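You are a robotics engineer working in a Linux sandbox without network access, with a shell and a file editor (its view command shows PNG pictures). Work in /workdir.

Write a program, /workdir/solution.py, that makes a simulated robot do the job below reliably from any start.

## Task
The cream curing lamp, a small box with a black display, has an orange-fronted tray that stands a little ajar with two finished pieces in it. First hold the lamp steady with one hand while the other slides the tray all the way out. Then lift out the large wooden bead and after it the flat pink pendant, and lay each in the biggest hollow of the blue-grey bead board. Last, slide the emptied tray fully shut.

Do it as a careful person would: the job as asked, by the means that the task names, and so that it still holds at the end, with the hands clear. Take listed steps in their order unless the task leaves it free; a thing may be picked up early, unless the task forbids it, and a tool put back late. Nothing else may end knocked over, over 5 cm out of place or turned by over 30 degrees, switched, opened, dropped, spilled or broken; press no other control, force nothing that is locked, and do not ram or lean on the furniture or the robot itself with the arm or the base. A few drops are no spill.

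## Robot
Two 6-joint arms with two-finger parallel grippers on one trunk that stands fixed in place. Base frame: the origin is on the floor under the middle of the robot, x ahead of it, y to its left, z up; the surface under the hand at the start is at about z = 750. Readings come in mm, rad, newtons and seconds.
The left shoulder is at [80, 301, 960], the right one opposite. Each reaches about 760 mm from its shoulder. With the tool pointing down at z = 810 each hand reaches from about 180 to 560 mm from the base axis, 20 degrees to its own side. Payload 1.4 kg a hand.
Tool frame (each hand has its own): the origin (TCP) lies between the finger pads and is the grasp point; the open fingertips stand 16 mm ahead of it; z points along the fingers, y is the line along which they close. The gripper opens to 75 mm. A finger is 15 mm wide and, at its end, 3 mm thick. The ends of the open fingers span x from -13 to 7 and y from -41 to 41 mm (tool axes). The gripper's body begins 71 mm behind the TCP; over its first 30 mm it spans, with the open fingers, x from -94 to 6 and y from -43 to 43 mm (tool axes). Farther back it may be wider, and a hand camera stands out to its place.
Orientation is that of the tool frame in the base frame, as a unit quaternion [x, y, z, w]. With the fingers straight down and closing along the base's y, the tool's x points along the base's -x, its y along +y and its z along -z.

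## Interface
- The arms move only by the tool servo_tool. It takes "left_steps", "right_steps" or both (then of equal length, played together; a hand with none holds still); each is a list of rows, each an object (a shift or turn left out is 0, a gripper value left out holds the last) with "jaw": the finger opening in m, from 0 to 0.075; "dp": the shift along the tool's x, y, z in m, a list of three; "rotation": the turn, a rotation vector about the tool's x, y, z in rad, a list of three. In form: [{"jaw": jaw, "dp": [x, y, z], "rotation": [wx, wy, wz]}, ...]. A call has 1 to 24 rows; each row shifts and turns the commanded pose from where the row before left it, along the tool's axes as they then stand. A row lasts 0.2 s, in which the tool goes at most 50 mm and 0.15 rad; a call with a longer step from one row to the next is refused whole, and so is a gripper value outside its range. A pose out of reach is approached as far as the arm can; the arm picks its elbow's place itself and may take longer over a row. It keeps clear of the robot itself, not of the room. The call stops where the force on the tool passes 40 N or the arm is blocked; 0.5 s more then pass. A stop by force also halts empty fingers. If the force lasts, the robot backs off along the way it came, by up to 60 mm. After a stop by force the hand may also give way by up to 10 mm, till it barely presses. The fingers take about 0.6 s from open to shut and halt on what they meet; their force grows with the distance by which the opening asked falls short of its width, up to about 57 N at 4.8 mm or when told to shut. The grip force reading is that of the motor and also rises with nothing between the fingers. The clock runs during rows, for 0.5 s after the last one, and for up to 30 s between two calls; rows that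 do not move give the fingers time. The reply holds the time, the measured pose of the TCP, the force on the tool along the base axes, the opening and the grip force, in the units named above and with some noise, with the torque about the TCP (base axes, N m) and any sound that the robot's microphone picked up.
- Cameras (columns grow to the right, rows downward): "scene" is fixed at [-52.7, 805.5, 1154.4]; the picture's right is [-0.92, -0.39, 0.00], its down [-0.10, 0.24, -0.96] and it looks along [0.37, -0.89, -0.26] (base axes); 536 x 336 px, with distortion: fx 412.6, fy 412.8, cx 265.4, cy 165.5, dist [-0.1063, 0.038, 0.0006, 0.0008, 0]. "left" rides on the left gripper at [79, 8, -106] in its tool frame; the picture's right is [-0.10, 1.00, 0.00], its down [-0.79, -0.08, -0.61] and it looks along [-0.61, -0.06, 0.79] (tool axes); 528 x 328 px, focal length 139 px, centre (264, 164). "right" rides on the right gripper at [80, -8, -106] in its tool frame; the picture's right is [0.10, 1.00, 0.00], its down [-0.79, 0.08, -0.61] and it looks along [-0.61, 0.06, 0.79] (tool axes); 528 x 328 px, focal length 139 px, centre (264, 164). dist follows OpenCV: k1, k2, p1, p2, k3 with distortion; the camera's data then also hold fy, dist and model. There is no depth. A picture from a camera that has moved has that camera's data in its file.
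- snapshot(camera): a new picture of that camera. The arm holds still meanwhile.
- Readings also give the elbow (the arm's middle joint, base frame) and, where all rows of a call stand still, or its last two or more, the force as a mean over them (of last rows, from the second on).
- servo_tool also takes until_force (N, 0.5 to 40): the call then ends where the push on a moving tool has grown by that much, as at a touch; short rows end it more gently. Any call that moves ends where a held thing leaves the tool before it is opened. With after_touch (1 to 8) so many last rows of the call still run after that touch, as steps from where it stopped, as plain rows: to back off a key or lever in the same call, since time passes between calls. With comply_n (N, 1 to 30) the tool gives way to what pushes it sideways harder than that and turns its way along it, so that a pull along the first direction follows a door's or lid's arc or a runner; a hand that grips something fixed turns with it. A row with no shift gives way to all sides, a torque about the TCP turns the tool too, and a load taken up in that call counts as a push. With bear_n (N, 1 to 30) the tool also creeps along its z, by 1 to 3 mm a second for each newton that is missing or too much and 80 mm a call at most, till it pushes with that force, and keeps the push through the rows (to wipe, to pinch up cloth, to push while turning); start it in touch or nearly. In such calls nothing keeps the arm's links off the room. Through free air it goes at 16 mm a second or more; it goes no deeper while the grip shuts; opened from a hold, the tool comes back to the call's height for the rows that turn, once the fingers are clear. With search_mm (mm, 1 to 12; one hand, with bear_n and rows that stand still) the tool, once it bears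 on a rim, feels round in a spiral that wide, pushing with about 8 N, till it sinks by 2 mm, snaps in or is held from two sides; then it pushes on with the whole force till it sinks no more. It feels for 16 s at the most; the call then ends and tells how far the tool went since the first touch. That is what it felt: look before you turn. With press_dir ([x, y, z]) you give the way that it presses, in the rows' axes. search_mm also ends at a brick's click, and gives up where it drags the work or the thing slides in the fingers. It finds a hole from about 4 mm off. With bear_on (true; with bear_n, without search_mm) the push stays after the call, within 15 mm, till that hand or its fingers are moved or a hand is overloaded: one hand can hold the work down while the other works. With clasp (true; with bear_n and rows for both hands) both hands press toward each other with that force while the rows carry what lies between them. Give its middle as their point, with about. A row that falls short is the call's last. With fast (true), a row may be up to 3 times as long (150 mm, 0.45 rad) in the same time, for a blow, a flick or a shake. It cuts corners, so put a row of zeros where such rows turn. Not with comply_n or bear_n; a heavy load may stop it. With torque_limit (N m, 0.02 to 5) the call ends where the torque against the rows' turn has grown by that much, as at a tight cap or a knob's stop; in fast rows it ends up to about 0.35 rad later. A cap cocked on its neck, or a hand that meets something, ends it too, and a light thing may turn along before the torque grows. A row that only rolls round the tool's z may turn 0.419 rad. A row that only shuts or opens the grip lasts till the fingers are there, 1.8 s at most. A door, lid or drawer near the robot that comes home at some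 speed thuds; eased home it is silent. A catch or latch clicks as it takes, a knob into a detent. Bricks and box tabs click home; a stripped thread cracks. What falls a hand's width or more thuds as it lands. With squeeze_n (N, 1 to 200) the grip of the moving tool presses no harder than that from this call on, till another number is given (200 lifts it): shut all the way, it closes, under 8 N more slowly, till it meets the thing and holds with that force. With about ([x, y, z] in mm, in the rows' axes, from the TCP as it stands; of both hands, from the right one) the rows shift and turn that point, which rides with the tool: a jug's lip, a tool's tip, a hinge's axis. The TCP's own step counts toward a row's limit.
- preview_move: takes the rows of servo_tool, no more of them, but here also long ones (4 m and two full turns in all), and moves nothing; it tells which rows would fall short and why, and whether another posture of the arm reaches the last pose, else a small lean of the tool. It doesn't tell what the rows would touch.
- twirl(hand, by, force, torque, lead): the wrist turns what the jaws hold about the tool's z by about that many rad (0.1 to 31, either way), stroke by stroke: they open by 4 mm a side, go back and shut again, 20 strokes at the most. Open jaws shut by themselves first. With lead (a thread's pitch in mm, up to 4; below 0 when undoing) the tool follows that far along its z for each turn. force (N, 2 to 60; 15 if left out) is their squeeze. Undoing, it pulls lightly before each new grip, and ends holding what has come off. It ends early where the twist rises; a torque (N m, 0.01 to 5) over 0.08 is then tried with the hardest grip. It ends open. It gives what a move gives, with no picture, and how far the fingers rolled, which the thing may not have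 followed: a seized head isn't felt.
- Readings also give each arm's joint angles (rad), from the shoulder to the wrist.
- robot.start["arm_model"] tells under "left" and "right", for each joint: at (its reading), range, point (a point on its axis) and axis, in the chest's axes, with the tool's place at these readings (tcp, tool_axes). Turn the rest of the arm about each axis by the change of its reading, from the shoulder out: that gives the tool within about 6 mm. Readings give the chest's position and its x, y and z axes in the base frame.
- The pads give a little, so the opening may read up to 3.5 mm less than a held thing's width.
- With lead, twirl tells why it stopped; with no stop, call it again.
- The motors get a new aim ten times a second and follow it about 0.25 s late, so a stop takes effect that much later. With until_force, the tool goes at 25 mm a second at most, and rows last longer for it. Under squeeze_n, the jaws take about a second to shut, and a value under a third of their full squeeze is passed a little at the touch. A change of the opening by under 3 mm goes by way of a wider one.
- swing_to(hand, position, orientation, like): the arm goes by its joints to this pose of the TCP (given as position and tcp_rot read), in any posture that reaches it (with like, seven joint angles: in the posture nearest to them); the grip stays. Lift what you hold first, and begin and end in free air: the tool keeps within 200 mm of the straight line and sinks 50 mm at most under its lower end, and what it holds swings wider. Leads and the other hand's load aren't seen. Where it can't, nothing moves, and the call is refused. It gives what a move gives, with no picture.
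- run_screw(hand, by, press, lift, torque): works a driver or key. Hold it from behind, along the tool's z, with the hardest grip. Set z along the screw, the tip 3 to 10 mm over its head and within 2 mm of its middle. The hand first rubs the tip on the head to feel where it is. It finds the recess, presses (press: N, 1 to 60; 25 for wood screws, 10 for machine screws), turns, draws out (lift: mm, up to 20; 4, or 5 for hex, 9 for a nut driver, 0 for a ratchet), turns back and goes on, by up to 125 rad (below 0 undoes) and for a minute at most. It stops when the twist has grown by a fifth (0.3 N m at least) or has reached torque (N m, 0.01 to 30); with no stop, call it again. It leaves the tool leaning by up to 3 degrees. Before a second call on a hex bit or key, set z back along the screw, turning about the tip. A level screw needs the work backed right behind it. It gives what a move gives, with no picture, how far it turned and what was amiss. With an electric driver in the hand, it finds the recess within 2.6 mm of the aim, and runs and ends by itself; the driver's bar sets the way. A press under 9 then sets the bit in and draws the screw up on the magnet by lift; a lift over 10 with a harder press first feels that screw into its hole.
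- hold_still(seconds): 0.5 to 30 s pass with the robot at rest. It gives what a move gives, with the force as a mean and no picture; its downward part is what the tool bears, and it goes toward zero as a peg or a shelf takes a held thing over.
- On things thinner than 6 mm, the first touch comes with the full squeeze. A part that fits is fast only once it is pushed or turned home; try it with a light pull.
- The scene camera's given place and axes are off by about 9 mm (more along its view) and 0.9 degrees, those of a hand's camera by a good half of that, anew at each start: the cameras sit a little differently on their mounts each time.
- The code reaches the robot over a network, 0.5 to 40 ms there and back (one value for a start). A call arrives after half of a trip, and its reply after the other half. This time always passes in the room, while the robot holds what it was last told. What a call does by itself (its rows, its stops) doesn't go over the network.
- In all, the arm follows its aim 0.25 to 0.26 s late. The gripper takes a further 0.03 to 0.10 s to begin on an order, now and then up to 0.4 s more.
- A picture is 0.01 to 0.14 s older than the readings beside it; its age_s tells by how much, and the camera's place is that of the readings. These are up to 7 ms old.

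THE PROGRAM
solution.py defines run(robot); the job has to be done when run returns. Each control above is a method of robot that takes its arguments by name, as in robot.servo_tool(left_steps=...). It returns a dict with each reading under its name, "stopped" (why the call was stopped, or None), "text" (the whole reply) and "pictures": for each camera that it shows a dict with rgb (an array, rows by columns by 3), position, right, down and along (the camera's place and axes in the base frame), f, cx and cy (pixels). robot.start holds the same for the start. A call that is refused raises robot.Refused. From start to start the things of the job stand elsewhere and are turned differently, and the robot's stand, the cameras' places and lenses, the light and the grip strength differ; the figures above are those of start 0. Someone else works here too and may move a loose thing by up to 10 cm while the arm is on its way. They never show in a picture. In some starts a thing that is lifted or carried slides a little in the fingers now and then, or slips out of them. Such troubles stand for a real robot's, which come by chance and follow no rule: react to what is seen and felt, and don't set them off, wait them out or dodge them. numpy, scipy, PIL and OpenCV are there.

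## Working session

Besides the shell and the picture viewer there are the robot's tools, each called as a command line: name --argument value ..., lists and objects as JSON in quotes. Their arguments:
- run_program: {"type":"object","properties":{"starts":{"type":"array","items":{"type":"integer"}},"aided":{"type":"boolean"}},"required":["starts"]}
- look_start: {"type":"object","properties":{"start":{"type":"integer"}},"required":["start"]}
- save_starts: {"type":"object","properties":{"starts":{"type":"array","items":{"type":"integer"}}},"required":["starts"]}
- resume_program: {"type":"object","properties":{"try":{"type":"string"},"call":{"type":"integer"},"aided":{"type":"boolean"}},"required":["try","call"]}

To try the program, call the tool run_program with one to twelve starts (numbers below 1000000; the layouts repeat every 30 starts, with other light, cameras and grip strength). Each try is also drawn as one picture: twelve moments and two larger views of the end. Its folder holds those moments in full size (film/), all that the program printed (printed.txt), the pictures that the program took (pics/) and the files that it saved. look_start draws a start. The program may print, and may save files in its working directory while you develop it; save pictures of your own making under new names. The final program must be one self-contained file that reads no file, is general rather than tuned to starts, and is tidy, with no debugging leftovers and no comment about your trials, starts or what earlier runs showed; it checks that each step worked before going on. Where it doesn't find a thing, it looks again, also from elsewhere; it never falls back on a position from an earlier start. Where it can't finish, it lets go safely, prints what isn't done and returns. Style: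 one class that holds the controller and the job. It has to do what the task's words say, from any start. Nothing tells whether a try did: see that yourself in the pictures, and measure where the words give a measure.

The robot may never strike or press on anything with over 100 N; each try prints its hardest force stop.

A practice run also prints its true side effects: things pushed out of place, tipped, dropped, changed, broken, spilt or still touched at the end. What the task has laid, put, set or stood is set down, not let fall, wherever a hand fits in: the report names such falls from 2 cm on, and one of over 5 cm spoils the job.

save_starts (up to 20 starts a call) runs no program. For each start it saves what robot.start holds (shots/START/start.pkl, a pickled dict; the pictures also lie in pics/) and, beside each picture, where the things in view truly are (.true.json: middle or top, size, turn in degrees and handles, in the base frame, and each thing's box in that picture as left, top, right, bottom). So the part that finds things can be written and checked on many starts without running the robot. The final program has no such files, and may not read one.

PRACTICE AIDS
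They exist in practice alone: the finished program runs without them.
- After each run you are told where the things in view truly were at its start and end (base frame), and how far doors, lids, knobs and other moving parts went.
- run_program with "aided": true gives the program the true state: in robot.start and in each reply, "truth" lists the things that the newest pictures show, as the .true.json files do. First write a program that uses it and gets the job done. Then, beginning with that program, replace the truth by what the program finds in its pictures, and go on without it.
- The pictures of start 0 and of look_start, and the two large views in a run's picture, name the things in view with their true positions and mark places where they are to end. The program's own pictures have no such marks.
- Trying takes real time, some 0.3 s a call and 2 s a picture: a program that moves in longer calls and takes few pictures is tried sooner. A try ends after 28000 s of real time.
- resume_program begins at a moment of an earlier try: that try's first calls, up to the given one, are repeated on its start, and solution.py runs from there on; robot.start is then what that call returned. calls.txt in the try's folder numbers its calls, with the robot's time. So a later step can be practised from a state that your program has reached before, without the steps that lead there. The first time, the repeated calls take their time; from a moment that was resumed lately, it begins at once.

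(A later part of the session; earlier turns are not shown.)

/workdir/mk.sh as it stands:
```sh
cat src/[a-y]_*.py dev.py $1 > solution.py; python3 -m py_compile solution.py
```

```bash
cd /workdir && cat src/e_move.py
```

```text
    # ------------------------------------------------------------ moving

    def follow(self, hand, path, jaw=None, lead=1.0):
        """Run through joint angles, leading each joint by that share of the lag that its friction causes."""
        arm, q = self.arms[hand], self.joints[hand]
        if self.command[hand] is None:
            self.take_command(hand)
        drag, sag = joint_lags(arm, q)
        side = self.sides[hand]
        extra = np.clip(self.command[hand] - q - sag - side * drag, -drag, drag)
        aim, rows = forward(arm, self.command[hand])[0], []
        for target in np.asarray(path) - self.offsets(hand):
            drag, sag = joint_lags(arm, target)
            turned = np.clip(side + 4 * (target - q) / drag, -1, 1)
            extra = extra * np.exp(-np.abs(target - q) / (15 * DEG) - 0.35 * np.abs(turned - side))
            side, q = turned * lead, target
            lag = sag + side * drag + extra * lead
            goal = forward(arm, q + lag)[0]
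            step = twist_between(aim, goal)
            for left in range(int(max(np.linalg.norm(step[:3]) / 48, np.linalg.norm(step[3:]) / 0.145)) + 1, 0, -1):
                step = twist_between(aim, goal) / left
                rows.append({"dp": (step[:3] / 1000).tolist(), "rotation": step[3:].tolist()})
                aim = aim @ from_twist(step)
        before = self.joints[hand], self.command[hand], self.sides[hand]  #DEV
        if jaw is not None and not self.holds(hand):
            rows[0]["jaw"] = jaw / 1000
        self.command[hand] = None
        for first in range(0, len(rows), 24):
            reply = self.call("servo_tool", **{hand + "_steps": rows[first:first + 24]})
            if reply["stopped"]:
                raise RuntimeError(f"the {hand} hand was stopped: {reply['stopped']}")
            if "out of reach" in reply["text"]:
                self.margin += 0.0 if "other arm" in reply["text"] else 8.0
                if np.linalg.norm(self.miss(hand, forward(arm, path[-1])[0])) > 15:
                    raise RuntimeError(f"the {hand} arm could not follow its way")
                return
        self.command[hand], self.sides[hand] = q + lag, side
        self.note4(hand, before, np.asarray(path) - self.offsets(hand), lead < 1)  #DEV

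    def take_command(self, hand):
        """Set the arm's commanded pose, unknown at the start and after a stop, to a known one."""
        q = self.joints[hand]
        here = forward(self.arms[hand], q)[0]
        try:
            self.call("swing_to", hand=hand, position=here[:3, 3].tolist(), like=np.insert(q, 2, 0.0).tolist(),
                      orientation=Rotation.from_matrix(here[:3, :3]).as_quat().tolist())
        except self.robot.Refused as refusal:
            print(f"The {hand} arm goes on from its measured pose: {refusal}")
        self.command[hand], self.sides[hand] = q, np.zeros(6)

    def relax(self, hand):
        """Lead the joints by less than their friction, so that the hand stays where it is and presses on nothing."""
        self.follow(hand, [self.angles(hand)], lead=0.4)

    def holds(self, hand):
        return self.held is not None and self.held.hand == hand

    def miss(self, hand, goal):
        """The way from the fingertips to where the goal has them."""
        return carry(goal, TIP) - carry(self.tool(hand), TIP)

    def move(self, hand, goal, step=20.0, tolerance=None, jaw=None):
        """Go straight to a pose in rows of the given length; then correct till it is met within the tolerance."""
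        for _ in range(6 if tolerance else 1):
            here = self.tool(hand)
            way = twist_between(here, goal)
            shares = eased(max(np.linalg.norm(way[:3]) / step, np.linalg.norm(way[3:]) / 0.1))
            poses = np.array([here @ from_twist(way * share) for share in shares])
            path, short = inverse(self.arms[hand], poses, np.tile(self.angles(hand), (len(poses), 1)), 0.03)
            if short.max() > 5:
                raise RuntimeError(f"the {hand} hand cannot reach its goal")
            self.follow(hand, path, jaw)
            jaw = None
            if tolerance and np.linalg.norm(self.miss(hand, goal)) < tolerance:
                break
        if tolerance and np.linalg.norm(self.miss(hand, goal)) > tolerance + 5:
            self.command[hand] = None
            raise RuntimeError(f"the {hand} hand does not settle at its goal")

    def rise(self, hand):
        """Lift the hand to the transit height: straight up, or drawing in if the arm is too short for that."""
        here, arm = self.tool(hand), self.arms[hand]
        if carry(here, TIP)[2] < TRANSIT - 8:
            goals = pose(*np.outer(arm.base - here[:2, 3], [0, 0.03, 0.06, 0.1])) @ raised(here)
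            short = inverse(arm, goals, np.tile(self.angles(hand), (len(goals), 1)), 0.03)[1]
            self.move(hand, goals[np.argmax(short < 2)], 12)

    def go(self, hand, goal, jaw=None):
        """Go by the joints to a pose at transit height or above, on a way that bends round the other arm."""
        def path(bend, shares):
            return start + (end - start) * shares[:, None] + bend[..., None, :] * np.sin(np.pi * shares)[:, None]

        def cost(*bend):
            bend = np.stack(bend, -1)
            q = path(bend, np.linspace(0, 1, 16)[1:-1])
            spheres = arm_spheres(arm, q)
            lowest = np.minimum((spheres[0][..., 2] - spheres[1]).min(-1), carry(forward(arm, q)[0], TIP)[..., 2])
            total = crowding(sphere_gap(spheres, other), 45) + crowding(self.frame_gap(hand, q), self.margin)
            total += crowding(lowest - TRANSIT + 30, 25) + crowding(np.minimum(q - arm.limits[0], arm.limits[1] - q).min(-1), 0.04)
            return (total.mean(-1) + total.max(-1)) / 2 + (bend ** 2).sum(-1)

        self.rise(hand)
        arm, start = self.arms[hand], self.angles(hand)
        end, short = inverse(arm, goal, margin=0.05)
        if short > 5:
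            raise RuntimeError(f"the {hand} hand cannot reach its goal")
        other, bend = arm_spheres(self.arms[OTHER[hand]], self.angles(OTHER[hand])), np.zeros(6)
        total = cost(*bend)
        if total > 0.3:
            widest = np.array([0.5, 0.7, 0.7, 0.4, 0.01, 0.8])
            other_bend, other_total = self.search(cost, -widest, widest, 300)
            self.say('bend', hand, total, other_total, other_bend)  #DEV
            if other_total < total:
                bend, total = other_bend, other_total
        if total > COST_LIMIT:
            raise RuntimeError(f"the {hand} hand has no free way to its goal")
        q = path(bend, np.linspace(0, 1, 40))
        lengths = (np.linalg.norm(np.diff(points, axis=0), axis=1).sum() for points in (forward(arm, q)[0][:, :3, 3] / 40, q / 0.13))
        self.follow(hand, path(bend, eased(max(lengths) + 1)), jaw)
        if np.linalg.norm(self.miss(hand, goal)) > 25:
            self.command[hand] = None
            raise RuntimeError(f"the {hand} hand fell short of its goal")

    def park(self, hand):
        """Tuck the hand in at its own side, high above the table."""
        x, y = self.arms[hand].base
        goal = tool_pose(x + 190, y + 120 * np.sign(y), TABLE + 230, 0.56 * np.sign(y), 0.15)
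        if np.linalg.norm(self.miss(hand, goal)) > 20:
            self.go(hand, goal, jaw=75)

    def grip(self, hand, jaw, **options):
        self.call("servo_tool", **{hand + "_steps": [{"jaw": min(jaw, 75) / 1000}]}, **options)

    # ------------------------------------------------------------ planning

    def search(self, cost, low, high, count=800):
        """The parameters between low and high that cost least, and their cost."""
        low, high = np.array(low, float), np.array(high, float)
        trials = self.rng.uniform(low, high, (count, len(low)))
        costs = cost(*trials.T)
        for spread in (0.15, 0.1, 0.06, 0.04, 0.02):
            best = np.argsort(costs)[:12]
            more = np.repeat(trials[best], 12, 0)
            more = np.clip(more + spread * (high - low) * self.rng.normal(size=more.shape), low, high)
            trials, costs = np.r_[trials[best], more], np.r_[costs[best], cost(*more.T)]
        return trials[costs.argmin()], costs.min()

    def frame_gap(self, hand, q):
        """How far the hand stays outside the room that the robot keeps round its beam, post and shoulder."""
        arm = self.arms[hand]
        tool = forward(arm, q)[0]
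        centres, radii = carry(tool, HAND_SPHERES[:, :3]), HAND_SPHERES[:, 3]
        shoulder = np.hypot(np.linalg.norm(centres[..., :2] - arm.base, axis=-1), np.maximum(centres[..., 2] - 1000, 0))
        body = np.min([box_distance(centres, BEAM) - 10, box_distance(centres, POST) - 10, shoulder - 48], 0) - radii
        fingers = box_distance(carry(tool, finger_points(75, 6).reshape(-1, 3)), BEAM) - 8
        return np.minimum(body.min(-1), fingers.min(-1))

    def lamp_gap(self, points, radii, travel):
        """Least distance of spheres from the lamp's body, and from the tray's front."""
        points = local(self.frame("lamp"), points)
        front = np.minimum(box_distance(points, slid(PANEL, travel)), box_distance(points, slid(KNOB, travel), 5))
        return (box_distance(points, LAMP_BODY, 6) - radii).min(-1), (front - radii).min(-1)

    def strain(self, hand, goal, travel=None, other=None):
        """Cost of tool poses for reach and for the room round the hand's body and camera."""
        q, short = inverse(self.arms[hand], goal, margin=0.09)
        spheres = arm_spheres(self.arms[hand], q)
        cost = np.where(short > 0.5, COST_LIMIT + short, 0) + 5 * np.maximum(0.9 - q[..., 2], 0) ** 2
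        cost += crowding(self.frame_gap(hand, q), self.margin)
        cost += 0.3 * crowding((spheres[0][..., 2] - spheres[1]).min(-1) - TABLE, 70)
        if travel is not None:
            cost += crowding(np.minimum(*self.lamp_gap(*spheres, travel)), 12)
        if other is not None:
            cost += crowding(sphere_gap(spheres, other) + 15, 80)
        return cost

    def hidden(self, point, eyes):
        """Whether the beam, the lamp or the tray's front hides a point from the eyes."""
        hidden = behind_box(point, eyes, BEAM)
        if "lamp" in self.found:
            point, eyes = local(self.frame("lamp"), point), local(self.frame("lamp"), eyes)
            for box in (LAMP_BODY, slid(PANEL, self.travel)):
                grown = box + [[-12, -12, 0], [12, 12, 0]]
                hidden |= behind_box(point, eyes, grown if box_distance(point, grown) > 0 else box - [0, 0, 1])
        return hidden

    def blindness(self, hand, tools, points):
        """Cost of tool poses for each of the points that the hand's camera would not show."""
        eyes = tools @ self.mounts[hand]
        total = 0.0
        for point in points:
            right, down, ahead = np.einsum("...i,...ij->j...", point - eyes[..., :3, 3], eyes[..., :3, :3])
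            off = np.maximum(np.abs(np.arctan2(down, ahead) - SIGHT) - 0.3, np.abs(np.arctan2(right, ahead)) - 0.9)
            total += np.maximum(np.clip(off / 0.12, 0, 1), self.hidden(point, eyes[..., :3, 3]))
        return total / len(points)

    def look_at(self, hands, points, distance, avoid=()):
        """Take a picture of some points from about that distance, from as steeply above as one of the hands can."""
        def goal(x, y, z, yaw, lean):
            return tool_pose(middle[0] + x, middle[1] + y, z, yaw, lean)

        def cost(*v):
            tool = goal(*v)
            eye = tool @ self.mounts[hand]
            ray = middle - eye[:, :3, 3]
            right, down, ahead = np.einsum("ni,nij->jn", ray, eye[:, :3, :3])
            length = np.linalg.norm(ray, axis=1)
            total = 25 * (np.arctan2(down, ahead) - SIGHT) ** 2 + 6 * np.arctan2(right, ahead) ** 2
            total += 12 * np.log(length / distance) ** 2 + 3 * np.arccos(-ray[:, 2] / length) ** 2
            total += 0.1 * (3 - np.einsum("nij,ij->n", tool[:, :3, :3], self.tool(hand)[:3, :3]))
            for earlier in avoid:
                total += 4 * np.exp(-((eye[:, :3, 3] - earlier) ** 2).sum(1) / 90 ** 2)
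            return total + 6 * self.blindness(hand, tool, points) + self.strain(hand, tool)

        middle = np.mean(points, 0)
        options = {}
        for hand in hands:
            best, total = self.search(cost, (-260, -260, TRANSIT, -np.pi, -0.15), (200, 260, TABLE + 300, np.pi, 0.6))
            options[hand] = total + 0.003 * np.linalg.norm(self.miss(hand, goal(*best))), goal(*best)
        hand = min(options, key=lambda hand: options[hand][0])
        self.park(OTHER[hand])
        self.go(hand, options[hand][1], jaw=75)
        return self.snapshot(hand)
```

```bash
cd /workdir && cat src/f_tray.py
```

```text
    # ------------------------------------------------------------ finding the lamp and the board

    def free_hands(self):
        return [hand for hand in HANDS if not self.holds(hand)]

    def survey(self, thing):
        """Search the table for the lamp or the board, first where a picture hinted at it."""
        spots = [(430, 100), (450, -160), (300, -350), (560, 180), (560, -20), (300, 330), (500, -380), (300, 0)]
        spots.sort(key=lambda spot: spot[1] * (1 if thing == "board" else -1))
        eyes = []
        for spot in spots + spots[:4]:
            if thing in self.found:
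                return
            score, hint = max(self.hints[thing], key=lambda hint: hint[0], default=(0, None))
            self.hints[thing].clear()
            point = hint if score > 8 and len(eyes) % 3 < 2 else np.array([*spot, TABLE])
            view = self.look_at(self.free_hands(), [point], 340, eyes)
            eyes.append(self.eye(view)[:3, 3])
            self.observe(view, thing)
        if thing not in self.found:
            raise RuntimeError(f"the {thing} was not found")

    def inspect(self, thing, hands=None):
        """Measure the board, or the lamp and its tray, from close by; look from elsewhere if need be; the last view."""
        eyes = []
        for distance in (215, 280, 340, 240):
            self.survey(thing)
            front = [(x, PANEL[0, 1] - self.travel - 1, z) for x, z in ((-55, 56), (0, 40), (55, 56))]
            marks = LAMP_MARKS + front if thing == "lamp" else [(0, 15, BOARD_TOP)]
            view = self.look_at(hands or self.free_hands(), carry(self.frame(thing), marks),
                                distance + 40 * (thing == "board"), eyes)
            eyes.append(self.eye(view)[:3, 3])
            fit = self.observe(view, thing)
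            if fit and fit.sure and (thing == "board" or fit.travel is not None or hands):
                return view
            if not fit and len(eyes) == 3:
                self.found.discard(thing)
        raise RuntimeError(f"the {thing} was not seen clearly")

    def find_things(self):
        views = [self.make_view(camera, picture) for camera, picture in self.first_pictures.items()]
        self.first_pictures = {}
        for thing in ("lamp", "board"):
            for view in views:
                self.observe(view, thing)
        self.inspect("board")
        # Both hands work at the lamp, so both cameras have to have seen it.
        for hand in ("right", "left"):
            self.inspect("lamp", [hand])
        return True

    def stays(self, thing, hand):
        """Check by a new picture that the lamp or the board still stands where the plan has it."""
        marks = np.array([[-60, 0, 0], [60, 0, 0]])
        before = carry(self.frame(thing), marks)
        if not any(self.observe(self.snapshot(camera), thing) for camera in (hand, "scene", OTHER[hand])):
            raise RuntimeError(f"the {thing} is not to be seen where it was")
        if np.linalg.norm(carry(self.frame(thing), marks) - before, axis=1).max() > 15:
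            raise RuntimeError(f"the {thing} is no longer where it was")

    # ------------------------------------------------------------ the tray

    def hook_poses(self, v, travel):
        """Poses in which one finger dips in behind the tray's front, and has drawn it all the way out."""
        x, gap, yaw, lean, tilt, swing = v
        point = (TIP[0], np.sign(np.cos(yaw)) * HOOK_JAW / 2, TIP[2])
        point = np.broadcast_arrays(*point)
        inside = tool_pose(x, PANEL[1, 1] - travel + gap, 47, yaw, lean, tilt, point)
        outside = tool_pose(x, PANEL[1, 1] - TRAY_STROKE, 47, yaw, lean, tilt + swing, point)
        # A tilted finger meets the front's top edge before its tip does.
        outside[..., 1, 3] += np.maximum(0, 10 * outside[..., 1, 2] / -outside[..., 2, 2])
        return self.frame("lamp") @ inside, self.frame("lamp") @ outside

    def plan_opening(self):
        """Choose the hand that pulls, its hook, and where and how the other presses on the lamp."""
        lamp, travel, plans = self.frame("lamp"), self.travel, []
        fingers = finger_points(HOOK_JAW).reshape(-1, 3)

        def hook_cost(*v):
            inside, outside = self.hook_poses(v, travel)
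            cost = 0.5 * (v[0] / 40) ** 2 + 4 * (v[2] - heading) ** 2 + 2 * v[3] ** 2 + 6 * v[4] ** 2 + 3 * v[5] ** 2
            gap = np.min([self.lamp_gap(carry(pose(z=up) @ inside, fingers), 0, travel) for up in (0, 8, 25)], (0, 1))
            cost += crowding(gap, 5) + 0.1 * crowding(gap, 8)
            return cost + np.max([self.strain(puller, inside, travel), self.strain(puller, outside, TRAY_STROKE),
                                  *(self.strain(puller, raised(end)) for end in (inside, outside))], 0)

        def hold_cost(x, y, yaw, lean, tilt):
            hold = lamp @ tool_pose(x, y, LAMP_TOP + TIP_RADIUS, yaw, lean, tilt)
            cost = (x ** 2 + (y - 20) ** 2) / 50 ** 2 + 5 * slant(hold) ** 2
            cost += crowding(np.hypot(x - START_KEY[0], y - START_KEY[1]) - 20, 20)
            return cost + np.maximum(self.strain(OTHER[puller], hold, travel, swept),
                                     self.strain(OTHER[puller], raised(hold, TRANSIT + 10), None, swept))

        for puller in HANDS:
            for heading in (0, np.pi):
                hook, cost = self.search(hook_cost, (-42, 2, heading - 0.4, -0.2, -0.3, -0.3),
                                         (42, max(min(travel - 4, 14), 3), heading + 0.4, 0.55, 0.3, 0.3))
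                if cost < COST_LIMIT:
                    ends = np.array(self.hook_poses(hook, travel))
                    q = inverse(self.arms[puller], np.r_[ends, raised(ends)])[0]
                    centres, radii = arm_spheres(self.arms[puller], q)
                    swept = centres.reshape(-1, 3), np.tile(radii, 4)
                    hold, more = self.search(hold_cost, (-58, -8, -np.pi, -0.3, -0.55), (58, 43, np.pi, 0.6, 0.55))
                    plans.append(SimpleNamespace(cost=cost + more, puller=puller, holder=OTHER[puller], hook=hook,
                                                 hold=tool_pose(*hold[:2], LAMP_TOP + TIP_RADIUS, *hold[2:])))
        if not plans:
            raise RuntimeError("the tray is out of reach")
        return min(plans, key=lambda plan: plan.cost)

    def hold_lamp(self, hand, hold):
        """Press the shut fingertips on the lamp's top."""
        self.go(hand, raised(self.frame("lamp") @ hold, TRANSIT + 10), jaw=75)
        self.stays("lamp", hand)
        goal = self.frame("lamp") @ hold
        self.grip(hand, 0)
        self.move(hand, pose(z=14) @ goal, 10, tolerance=3)
        self.move(hand, pose(z=-12) @ goal, 4)
        self.note2('hold', hand, goal)  #DEV
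        if abs(self.miss(hand, goal)[2]) > 6:
            raise RuntimeError("the hand does not rest on the lamp")

    def push_on(self, hand, goal, way):
        """Slide the tray to where the goal has the fingers, and aim ever farther beyond till its stop holds them back."""
        self.move(hand, goal, 5)
        for beyond in (6, 9, 12):
            aim = pose(*(way * beyond)) @ goal
            self.move(hand, aim, 2.5)
            self.note2('leaned', hand, goal)  #DEV
            if 2.5 < self.miss(hand, aim) @ way < beyond + 4:
                break

    def pull_tray(self):
        """Hold the lamp with one hand, and draw the tray out with a finger of the other."""
        plan = self.plan_opening()
        self.say('plan', plan.cost, plan.puller, plan.hook, plan.hold[:3, 3], slant(plan.hold))  #DEV
        hand = plan.puller
        self.park(hand)
        self.hold_lamp(plan.holder, plan.hold)
        self.go(hand, raised(self.hook_poses(plan.hook, self.travel)[0]), jaw=HOOK_JAW)
        self.stays("lamp", hand)
        self.move(hand, pose(z=32) @ self.hook_poses(plan.hook, self.travel)[0], 12)
        self.observe(self.snapshot(hand), "lamp", search=False)
        inside, outside = self.hook_poses(plan.hook, self.travel)
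        self.move(hand, pose(z=22) @ inside, 6, tolerance=2)
        self.move(hand, inside, 5)
        self.note2('hook', hand, inside)  #DEV
        if np.linalg.norm(self.miss(hand, inside)) > 7:
            raise RuntimeError("the finger did not get in behind the tray's front")
        way = -self.frame("lamp")[:3, 1]
        under_way = inside @ from_twist(twist_between(inside, outside) * min(0.8, 24 / (TRAY_STROKE - self.travel)))
        self.move(hand, under_way, 4)
        self.note2('under way', hand, under_way)  #DEV
        if self.miss(hand, under_way) @ way > 10:
            self.relax(hand)
            self.jams += 1
            raise RuntimeError("the tray does not slide")
        self.push_on(hand, outside, way)
        self.travel = TRAY_STROKE
        self.move(hand, pose(*(-6 * way)) @ outside, 3)
        self.rise(hand)
        self.move(plan.holder, pose(z=10) @ self.frame("lamp") @ plan.hold, 4)
        self.rise(plan.holder)
        self.park(plan.holder)

    def open_tray(self):
        """Pull the tray out unless it is seen to be; true in that case."""
        self.inspect("lamp")
        if self.travel > TRAY_STROKE - 2.5:
            return True
        self.pull_tray()
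        return False

    def push_pose(self, x, z, yaw, lean, tilt, travel):
        """The shut fingers against the outside of the tray's front, in the lamp's frame."""
        tool = tool_pose(x, 0, z, yaw, lean, tilt)
        points = carry(tool, finger_points(0, 30).reshape(-1, 3))
        before = (points[..., 2] < PANEL[1, 2] + 1) & (np.abs(points[..., 0]) < PANEL[1, 0] + 1)
        tool[..., 1, 3] += PANEL[0, 1] - travel - np.where(before, points[..., 1], -99).max(-1)
        return tool

    def plan_shutting(self):
        lamp, travel, plans = self.frame("lamp"), self.travel, []
        fingers = finger_points(0, 30).reshape(-1, 3)

        def ends(x, z, yaw, lean, tilt, more_lean, more_tilt):
            return self.push_pose(x, z, yaw, lean + more_lean, tilt + more_tilt, travel), self.push_pose(x, z, yaw, lean, tilt, 0)

        def cost(*v):
            out, shut = ends(*v)
            total = (v[0] / 60) ** 2 + 2 * slant(shut) ** 2 + 3 * (v[5] ** 2 + v[6] ** 2) + ((v[1] - 38) / 15) ** 2
            points = carry(shut, fingers)
            shielded = (points[..., 2] < PANEL[1, 2] + 6) & (np.abs(points[..., 0]) < PANEL[1, 0] + 1)
            total += crowding(np.where(shielded, 99, box_distance(points, LAMP_BODY, 6)).min(1), 7)
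            total += ((PANEL[0, 1] - carry(shut, TIP)[:, 1]) / 12) ** 2
            total += 3 * self.blindness(hand, raised(lamp @ pose(y=-14) @ out), carry(lamp, LAMP_MARKS))
            for tool, at in ((out, travel), (shut, 0)):
                total += crowding(box_distance(carry(tool, fingers), slid(KNOB, at)).min(1), 6)
            return total + np.max([self.strain(hand, lamp @ pose(y=-14) @ out, travel), self.strain(hand, lamp @ shut, 0),
                                   *(self.strain(hand, raised(lamp @ pose(y=-14) @ end)) for end in (out, shut))], 0)

        for hand in HANDS:
            v, total = self.search(cost, (-48, 30, -np.pi, -0.25, -0.45, -0.3, -0.3), (48, 46, np.pi, 0.5, 0.45, 0.3, 0.3))
            plans.append((total, hand, *ends(*v)))
            self.say('shut plan', total, hand, v)  #DEV
        total, *plan = min(plans, key=lambda plan: plan[0])
        if total > COST_LIMIT:
            raise RuntimeError("the tray's front is out of reach")
        return plan

    def push_tray(self):
        """Ease the tray home with the shut fingers."""
        hand, out, shut = self.plan_shutting()
        self.park(OTHER[hand])
        clear = pose(y=-14)
        self.go(hand, raised(self.frame("lamp") @ clear @ out), jaw=75)
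        self.stays("lamp", hand)
        lamp = self.frame("lamp")
        self.grip(hand, 0)
        self.move(hand, pose(z=36) @ lamp @ clear @ out, 12, tolerance=4)
        self.move(hand, lamp @ clear @ out, 8)
        self.note2('front', hand, lamp @ clear @ out)  #DEV
        if self.miss(hand, lamp @ clear @ out)[2] < -8:
            raise RuntimeError("the fingers did not get down before the tray's front")
        self.travel = 0.0
        self.push_on(hand, lamp @ shut, lamp[:3, 1])
        self.move(hand, lamp @ clear @ shut, 5)
        self.rise(hand)

    def shut_tray(self):
        """Push the tray in unless it is seen to be shut; true in that case."""
        self.inspect("lamp")
        if self.travel < 1.5:
            return True
        self.push_tray()
        return False

    def note2(self, *a): pass  #DEV
    def say(self, *a): pass  #DEV
    def note4(self, *a): pass  #DEV
```

```bash
cd /workdir && cat src/g_piece.py src/z_tail.py; cat m1.py; cat dev.py; cat sh.sh
```

```text
    # ------------------------------------------------------------ the pieces

    def in_tray(self):
        return resting("tray", "lamp", 0, -10 - self.travel, TRAY_FLOOR)

    def see_other(self, view, name):
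        """Keep track of the piece that is not the named one, which may have shifted on what it lies on."""
        for other in set(PIECES) - {name}:
            last = self.pieces.get(other, self.in_tray())
            place = self.see_piece(view, other, self.where(last), 90)
            if place and place.on == last.on:
                self.pieces[other] = place

    def look_for(self, name, around, distance, radius, eyes):
        """Look at a place from a new side; where the piece lies if it shows within the radius, else None."""
        view = self.look_at(self.free_hands(), [self.where(around) + [0, 0, 4]], distance, eyes)
        eyes.append(self.eye(view)[:3, 3])
        for thing in ("lamp", "board"):
            self.observe(view, thing, search=thing == around.thing)
        self.see_other(view, name)
        place = self.see_piece(view, name, self.where(around), radius)
        if place and place.on == "table":
            place.room = self.table_room(view, self.where(place), 150, PIECES[name].width + 3)
        return place

    def find_piece(self, name):
        """Look for a piece where it was last, then in the tray and the hollow, then farther and farther round."""
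        last, eyes = self.pieces.get(name, self.in_tray()), []
        place = self.look_for(name, last, 200, 70, eyes)
        x, y, _ = self.where(last)
        rings = [(x + out * np.cos(angle), y + out * np.sin(angle)) for out in (150, 320) for angle in np.arange(6) * 60 * DEG]
        for around in [last, self.in_tray(), resting("big hollow", "board", 0, 45, HOLLOW_FLOOR)] + [
                resting("table", "table", x, y, 0) for x, y in rings if 150 < x < 750 and abs(y) < 650]:
            if place is None:
                glimpse = self.look_for(name, around, 270, 200, eyes)
                place = glimpse and self.look_for(name, glimpse, 200, 25, [])
        if place is None:
            raise RuntimeError(f"the {name} was not found")
        self.pieces[name] = place
        return place

    def grasp(self, place, yaw, lean, lift=0.0):
        """The tool with its fingertips on either side of a place, so far above what the piece rests on."""
        x, y, z = self.where(place)
        return tool_pose(x, y, z + TIP_RADIUS + lift, yaw, lean)

    def finger_room(self, name, place, points):
        """Least distance of finger points from all that stands higher than a place."""
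        gaps = [np.full(points.shape[:-2], 99.0)]
        if place.on != "lamp top":
            gaps += self.lamp_gap(points, 0, self.travel)
        if place.on == "tray":
            x, _, z = np.moveaxis(local(self.frame("lamp"), points), -1, 0)
            gaps.append(np.maximum(PAN[1, 0] - 3 - np.abs(x), z - PAN[1, 2]).min(-1))
        if place.on in ("big hollow", "small hollow", "table"):
            points_there = local(self.frame("board"), points)
            inside = [-box_distance(points_there, block(area, -99, 99)) for area in [BIG_HOLLOW, *SMALL_HOLLOWS]]
            gaps.append(np.max([box_distance(points_there, block(BOARD, 0, BOARD_TOP)), *inside], 0).min(-1))
        for other in set(self.pieces) - {name}:
            centre = self.where(self.pieces[other]) + [0, 0, 4]
            gaps.append(np.linalg.norm(points - centre, axis=-1).min(-1) - PIECES[other].width / 2)
        return np.min(gaps, 0)

    def grasps(self, hand, name, places):
        """The ways for a hand to have a piece between its fingers at the places: the best heading for each lean."""
        found = []
        for place in places:
            point = self.where(place)
            x, y = point[:2] - self.arms[hand].base
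            turns = np.arange(-110, 111, 10)[:, None] * DEG
            yaws = np.arctan2(y, x) + turns
            goal = self.grasp(place, yaws, LEANS)
            cost = np.maximum(self.strain(hand, goal, self.travel), self.strain(hand, raised(goal)))
            cost += 1.5 * LEANS ** 2 + 0.2 * turns ** 2
            fingers = carry(goal, finger_points(PIECES[name].width + 16).reshape(-1, 3))
            cost += 0.35 * crowding(np.maximum(self.finger_room(name, place, fingers), -1), 8)
            if place.room:
                cost += 0.3 * crowding(np.maximum(place.room(fingers), fingers[..., 2] - TABLE - 55).min(-1), 25)
            for above in (raised(goal), pose(z=30) @ goal):
                cost += 0.7 * self.hidden(point + [0, 0, 4], (above @ self.mounts[hand])[..., :3, 3])
            if place.loop is not None:
                loop = self.frame(place.thing)[:3, :2] @ [np.cos(place.loop), np.sin(place.loop)]
                cost += 120 * np.maximum(np.abs(goal[..., :3, 1] @ loop) - 0.7, 0) ** 2
            found += [SimpleNamespace(cost=cost[k, j], hand=hand, place=place, yaw=yaws[k, 0], lean=LEANS[j])
                      for j, k in enumerate(cost.argmin(0))]
        return found

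    def is_free(self, name, place, room):
        """Whether the other piece is at least that far from a place."""
        return all(np.linalg.norm(self.where(place) - self.where(self.pieces[other])) > room for other in set(self.pieces) - {name})

    def hollow_places(self, name):
        """Places on the big hollow's floor that leave room for, or are clear of, the other piece."""
        spots = [(-30, 44), (-20, 44), (20, 44), (30, 44), (-38, 32), (38, 56), (38, 32), (-38, 56)]
        places = [resting("big hollow", "board", x, y, HOLLOW_FLOOR) for x, y in spots]
        return [place for place in places if self.is_free(name, place, 35)][:4]

    def relay_places(self):
        """Bare spots of the table that both hands reach."""
        middle = np.array([420.0, 0.0, TABLE])
        view = self.look_at(self.free_hands(), [middle], 330)
        self.observe(view, "lamp", search=False)
        table_room = self.table_room(view, middle, 300)
        points = middle + np.mgrid[-170:171:10, -170:171:10, 0:1].reshape(3, -1).T
        room = table_room(points)
        for thing, box in (("lamp", LAMP_BODY + [[0, -25 - self.travel, 0], [0, 0, 0]]), ("board", block(BOARD, 0, BOARD_TOP))):
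            room = np.minimum(room, box_distance(local(self.frame(thing), points), box))
        reach = np.max([np.linalg.norm(points[:, :2] - arm.base, axis=1) for arm in self.arms.values()], 0)
        score = np.where(room > 32, np.minimum(room, 70) - 0.3 * np.maximum(reach, 490), -np.inf)
        places = []
        while len(places) < 5 and np.isfinite(score.max()):
            best = points[score.argmax()]
            places.append(resting("table", "table", *best[:2], 0))
            places[-1].room = table_room
            score[np.linalg.norm(points - best, axis=1) < 45] = -np.inf
        return places

    def pair(self, picks, lays):
        """The cheapest pick and lay that one hand can join without tilting the piece much; its cost is infinite if none can."""
        pairs = [SimpleNamespace(cost=pick.cost + lay.cost + 12 * (pick.lean - lay.lean) ** 2, pick=pick, lay=lay)
                 for pick in picks for lay in lays
                 if pick.hand == lay.hand and abs(pick.lean - lay.lean) < 0.35 and max(pick.cost, lay.cost) < COST_LIMIT]
        return min(pairs, key=lambda pair: pair.cost, default=SimpleNamespace(cost=np.inf, pick=None, lay=None))

    def plan_carry(self, name):
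        """How to pick a piece up, and the spot of the table for a change of hands if no hand reaches both ends well."""
        picks = [pick for hand in HANDS for pick in self.grasps(hand, name, [self.pieces[name]])]
        lays = [lay for hand in HANDS for lay in self.grasps(hand, name, self.hollow_places(name))]
        direct = self.pair(picks, lays)
        plans = [(direct.cost, direct.pick, [])]
        if direct.pick is None or direct.pick.cost > COST_LIMIT / 2 and self.pieces[name].on == "tray":
            layer = min(lays, key=lambda lay: lay.cost).hand
            for spot in self.relay_places():
                first = self.pair(picks, self.grasps(OTHER[layer], name, [spot]))
                second = self.pair(self.grasps(layer, name, [spot]), lays)
                room = spot.room(self.where(spot)[None])[0]
                plans.append((first.cost + second.cost + 0.6 * crowding(room, 70), first.pick, [spot]))
                self.say('relay', spot.at, room, first.cost, second.cost)  #DEV
        cost, pick, relay = min(plans, key=lambda plan: plan[0])
        if np.isinf(cost):
            raise RuntimeError(f"no hand can bring the {name} to the hollow")
        self.say('carry', pick.hand, cost, pick.cost, pick.lean, relay and relay[0].at)  #DEV
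        return pick, relay

    def aim_anew(self, name, pick):
        """Correct a pick by a new picture of the hand's own camera; true if that shows the piece."""
        view, before = self.snapshot(pick.hand), self.where(pick.place)
        if pick.place.thing != "table":
            self.observe(view, pick.place.thing, search=False)
        place = self.see_piece(view, name, before, 24)
        spots = colour_spots(view, np.linalg.solve(self.eye(view), pose(*before) @ pose(z=PIECES[name].middle)), name, 30)
        hidden = self.hidden(before + [0, 0, 4], self.eye(view)[:3, 3]) or self.veiled(view, name, pick.place)
        if place is None and (hidden or any(np.linalg.norm(spots, axis=1) < 8)):
            return False
        if place is None or np.linalg.norm(self.where(place) - before) > 14:
            raise RuntimeError(f"the {name} is no longer where it was")
        place.room = pick.place.room
        self.pieces[name] = pick.place = place
        return True

    def lower(self, hand, goal, lift):
        """Come down in shrinking steps to so far above a goal, and rest there without pressing."""
        self.move(hand, pose(z=lift + 6) @ goal, 4)
        for _ in range(3):
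            if -self.miss(hand, goal)[2] > lift + 1.0:
                self.move(hand, pose(z=lift) @ goal, 1.5)
                self.note2('lower', hand, goal)  #DEV
        self.relax(hand)

    def pick_up(self, name):
        pick, relay = self.plan_carry(name)
        hand, piece = pick.hand, PIECES[name]
        self.park(OTHER[hand])
        self.go(hand, raised(self.grasp(pick.place, pick.yaw, pick.lean)), jaw=75)
        if not self.aim_anew(name, pick) and pick.place.thing != "table":
            self.stays(pick.place.thing, hand)
        self.move(hand, self.grasp(pick.place, pick.yaw, pick.lean, 36), 12, jaw=piece.width + 16)
        self.aim_anew(name, pick)
        self.move(hand, self.grasp(pick.place, pick.yaw, pick.lean, 20), 6, tolerance=2)
        goal = self.grasp(pick.place, pick.yaw, pick.lean)
        self.lower(hand, goal, piece.lift)
        self.note2('pick', hand, goal)  #DEV
        self.laid.discard(name)
        self.grip(hand, 0, squeeze_n=SQUEEZE)
        self.note2('gripped', hand, goal)  #DEV
        if not 0.55 * piece.width < self.jaws[hand] < piece.width + 8:
            self.grip(hand, piece.width + 16)
            raise RuntimeError(f"the fingers missed the {name}")
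        self.held = SimpleNamespace(name=name, hand=hand, lean=pick.lean, cost=0.0, elsewhere=relay or [pick.place],
                                    lift=np.clip(-self.miss(hand, goal)[2], 0, 6))
        self.move(hand, self.grasp(pick.place, pick.yaw, pick.lean, 20), 5)
        self.rise(hand)
        self.check_hold()

    def check_hold(self):
        """If the fingers have shut on nothing, note that the piece has fallen from where the hand is."""
        held = self.held
        if held and self.jaws[held.hand] < 0.4 * PIECES[held.name].width:
            x, y, _ = carry(self.tool(held.hand), TIP)
            self.pieces[held.name] = self.resting_place([x, y, TABLE + 999], [x, y, TABLE], held.name)
            self.held = None
            raise RuntimeError(f"the {held.name} slipped out of the fingers")

    def lay_down(self, places):
        """Set the held piece down at one of the places; false if the hand reaches none of them."""
        name, hand = self.held.name, self.held.hand
        lay = self.pair([self.held], self.grasps(hand, name, places)).lay
        if lay is None:
            return False
        self.park(OTHER[hand])
        self.go(hand, raised(self.grasp(lay.place, lay.yaw, lay.lean)))
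        if lay.place.thing != "table":
            self.stays(lay.place.thing, hand)
        self.move(hand, self.grasp(lay.place, lay.yaw, lay.lean, 36), 12)
        view = self.snapshot(hand)
        if lay.place.thing != "table" and not self.observe(view, lay.place.thing, search=False):
            self.stays(lay.place.thing, hand)
        self.see_other(view, name)
        if not self.is_free(name, lay.place, 28):
            raise RuntimeError(f"the place for the {name} is taken")
        self.move(hand, self.grasp(lay.place, lay.yaw, lay.lean, 20), 6, tolerance=2.5)
        goal = self.grasp(lay.place, lay.yaw, lay.lean)
        self.lower(hand, goal, self.held.lift)
        self.note2('lay', hand, goal)  #DEV
        self.check_hold()
        if -self.miss(hand, goal)[2] > self.held.lift + 7:
            raise RuntimeError(f"the {name} has come down on something")
        self.grip(hand, PIECES[name].width + 12)
        self.pieces[name], self.held = lay.place, None
        self.laid.add(name)
        self.move(hand, pose(z=20) @ goal, 6)
        self.rise(hand)
        return True

    def bring(self, name):
        """Take a piece toward the big hollow unless it has been laid there and is seen there; true in that case."""
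        if self.held is None:
            place = self.find_piece(name)
            if name in self.laid and place.on == "big hollow" and within(BIG_FLOOR, *place.at[:2], -4):
                return True
            self.pick_up(name)
        else:
            self.see_other(self.inspect("board"), name)
        if not self.lay_down(self.hollow_places(name)) and not self.lay_down(self.held.elsewhere):
            raise RuntimeError(f"there is nowhere to set the {name} down")
        return False

    # ------------------------------------------------------------ the job

    def recover(self):
        """After a trouble, let the arms come to rest and lift both hands clear."""
        self.call("hold_still", seconds=1.5)
        for action in (self.check_hold, *(lambda hand=hand: self.rise(hand) for hand in HANDS)):
            self.attempt(action)

    def attempt(self, action, *arguments):
        """The action's result, or None after a trouble, which is told."""
        try:
            return action(*arguments)
        except (RuntimeError, self.robot.Refused) as trouble:
            print(f"Trouble: {trouble}.")
            return None

    def achieve(self, tries, step, *arguments):
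        """Repeat a step, which looks first and acts if it must, till it finds its aim met."""
        for _ in range(tries):
            met = self.attempt(step, *arguments)
            if met:
                return True
            if met is None:
                self.recover()
            if self.jams > 1:
                break
        return False

    def run(self):
        steps = [("find the lamp and the board", 2, self.find_things), ("slide the tray out", 6, self.open_tray),
                 ("lay the bead in the big hollow", 12, self.bring, "bead"),
                 ("lay the pendant in the big hollow", 12, self.bring, "pendant"), ("shut the tray", 6, self.shut_tray),
                 *((f"see that the {name} still lies in the big hollow", 6, self.bring, name) for name in PIECES)]
        while steps and self.achieve(*steps[0][1:]):
            steps.pop(0)
        if self.held:
            self.attempt(self.lay_down, self.held.elsewhere)
        for hand in HANDS:
            self.attempt(self.park, hand)
        print("Not done: " + "; ".join(step[0] for step in steps) + "." if steps else "The job is done.")


def run(robot):
    TrayJob(robot).run()
def dev_main(J): J.run()


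import pickle, traceback, builtins
np.set_printoptions(suppress=True, precision=1, linewidth=200)
DEVLOG=open('dev.txt','w')
def dprint(*a): builtins.print(*a,file=DEVLOG,flush=True)
def print(*a): builtins.print(*a); dprint('>>>',*a)
class Logged:
    def __init__(s, r): s.r=r; s.start=r.start; s.Refused=r.Refused; s.log=[('start',{},r.start)]; s.truth={}; s.moves=[]; s.now=[]; s.take(r.start)
    def take(s,r):
        if r.get('pictures'): s.now=r.get('truth',[]) or []
        for t in r.get('truth',[]) or []: s.truth[t['name']]=t
    def __getattr__(s,n):
        def f(**k):
            r=getattr(s.r,n)(**k); s.log.append((n,k,r)); s.take(r)
            if r.get('stopped') or 'sound' in r['text'] or 'short' in r['text']: dprint('  !!',len(s.log)-1,n,r.get('stopped'),[l for l in r['text'].split('\n') if not l.startswith(('left_','right_','chest','time','truth'))][:4])
            return r
        return f
class DevJob(TrayJob):
    def say(s,*a): dprint('[%d t%.0f]'%(len(s.robot.log)-1,s.readings['time_s']),*[round(float(x),1) if isinstance(x,float) else x for x in a])
    def snap(s): return {'state':s.state.copy(),'travel':s.travel,'cov':s.covariance.copy(),'found':set(s.found)}
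    def note(s,view,thing,fit):
        s.say('see',view.camera,thing,'OK' if fit else '--',' '.join('%.2f/%d/%.2f/d%.0f%s'%(f.quality,f.support,f.likeness,f.d2,'g'*int(f.grazing)) for f in s.fits if f is fit or f is s.fits[0]),*(('trav',fit and fit.travel and float(fit.travel),s.robot.truth.get('uv lamp tray',{}).get('now')) if thing=='lamp' else ()))
        s.robot.log.append(('state',{'thing':thing,'ok':bool(fit)},s.snap()))
    def note2(s,tag,hand,goal):
        s.say(tag,hand,'miss(lamp axes)',s.miss(hand,goal)@s.frame('lamp')[:3,:3],'F',np.array(s.readings[hand+'_contact_force'])@s.frame('lamp')[:3,:3],'slant',slant(goal)/DEG,'w',s.jaws[hand])
        s.robot.log.append(('note',{'tag':tag,'hand':hand},{'goal':goal,'tool':s.tool(hand),**s.snap()}))
    def note4(s,hand,before,path,slack):
        s.robot.moves.append(dict(i=len(s.robot.log)-1,hand=hand,q0=before[0],c0=before[1],s0=before[2],path=path,slack=slack,q=s.joints[hand],c=s.command[hand],s=s.sides[hand],off=s.offsets(hand).copy(),held=bool(s.holds(hand)),lamp=s.frame('lamp')))
    def note3(s,view,name,place,places,near,radius):
        T=[np.array(t['centre']) for t in s.robot.now if t['name']==('large wooden bead' if name=='bead' else 'resin pendant')]
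        e=min([s.where(place)-t for t in T],key=np.linalg.norm) if place and T else None
        sh=[' '.join('%.2f'%x for x in h[1:]) for h in getattr(view,'shapes',[]) if h[0]==name]
        s.say('piece',view.camera,name,*((place.on,place.at,'loop',place.loop and place.loop/DEG,'err',e,len(places)) if place else ('--',)),sh[:3])
        s.robot.log.append(('piece',{'name':name,'near':near,'radius':radius,'place':place and vars(place).copy()},s.snap()))
def run(robot):
    R=Logged(robot); J=DevJob(R)
    try: dev_main(J)
    except Exception: print(traceback.format_exc())
    finally: pickle.dump(R.log,open('log.pkl','wb')); pickle.dump(R.moves,open('moves.pkl','wb'))
# brief log of a run
sed -e "s/ \['.*//" -e 's/miss(lamp axes) //' -e 's/ loop None//' runs/$1/dev.txt | cut -c1-${2:-150} | grep -v " see \|piece.* --"
```

```bash
cd /workdir && cp -r src src_bak4 && sh mk.sh m1.py && wc -l solution.py && ls runs | tail -12
```

```text
1634 solution.py
018_start6
018_start7
018_start8
018_start9
019_start13
019_start14
019_start15
019_start16
019_start17
019_start18
019_start19
019_start6
```

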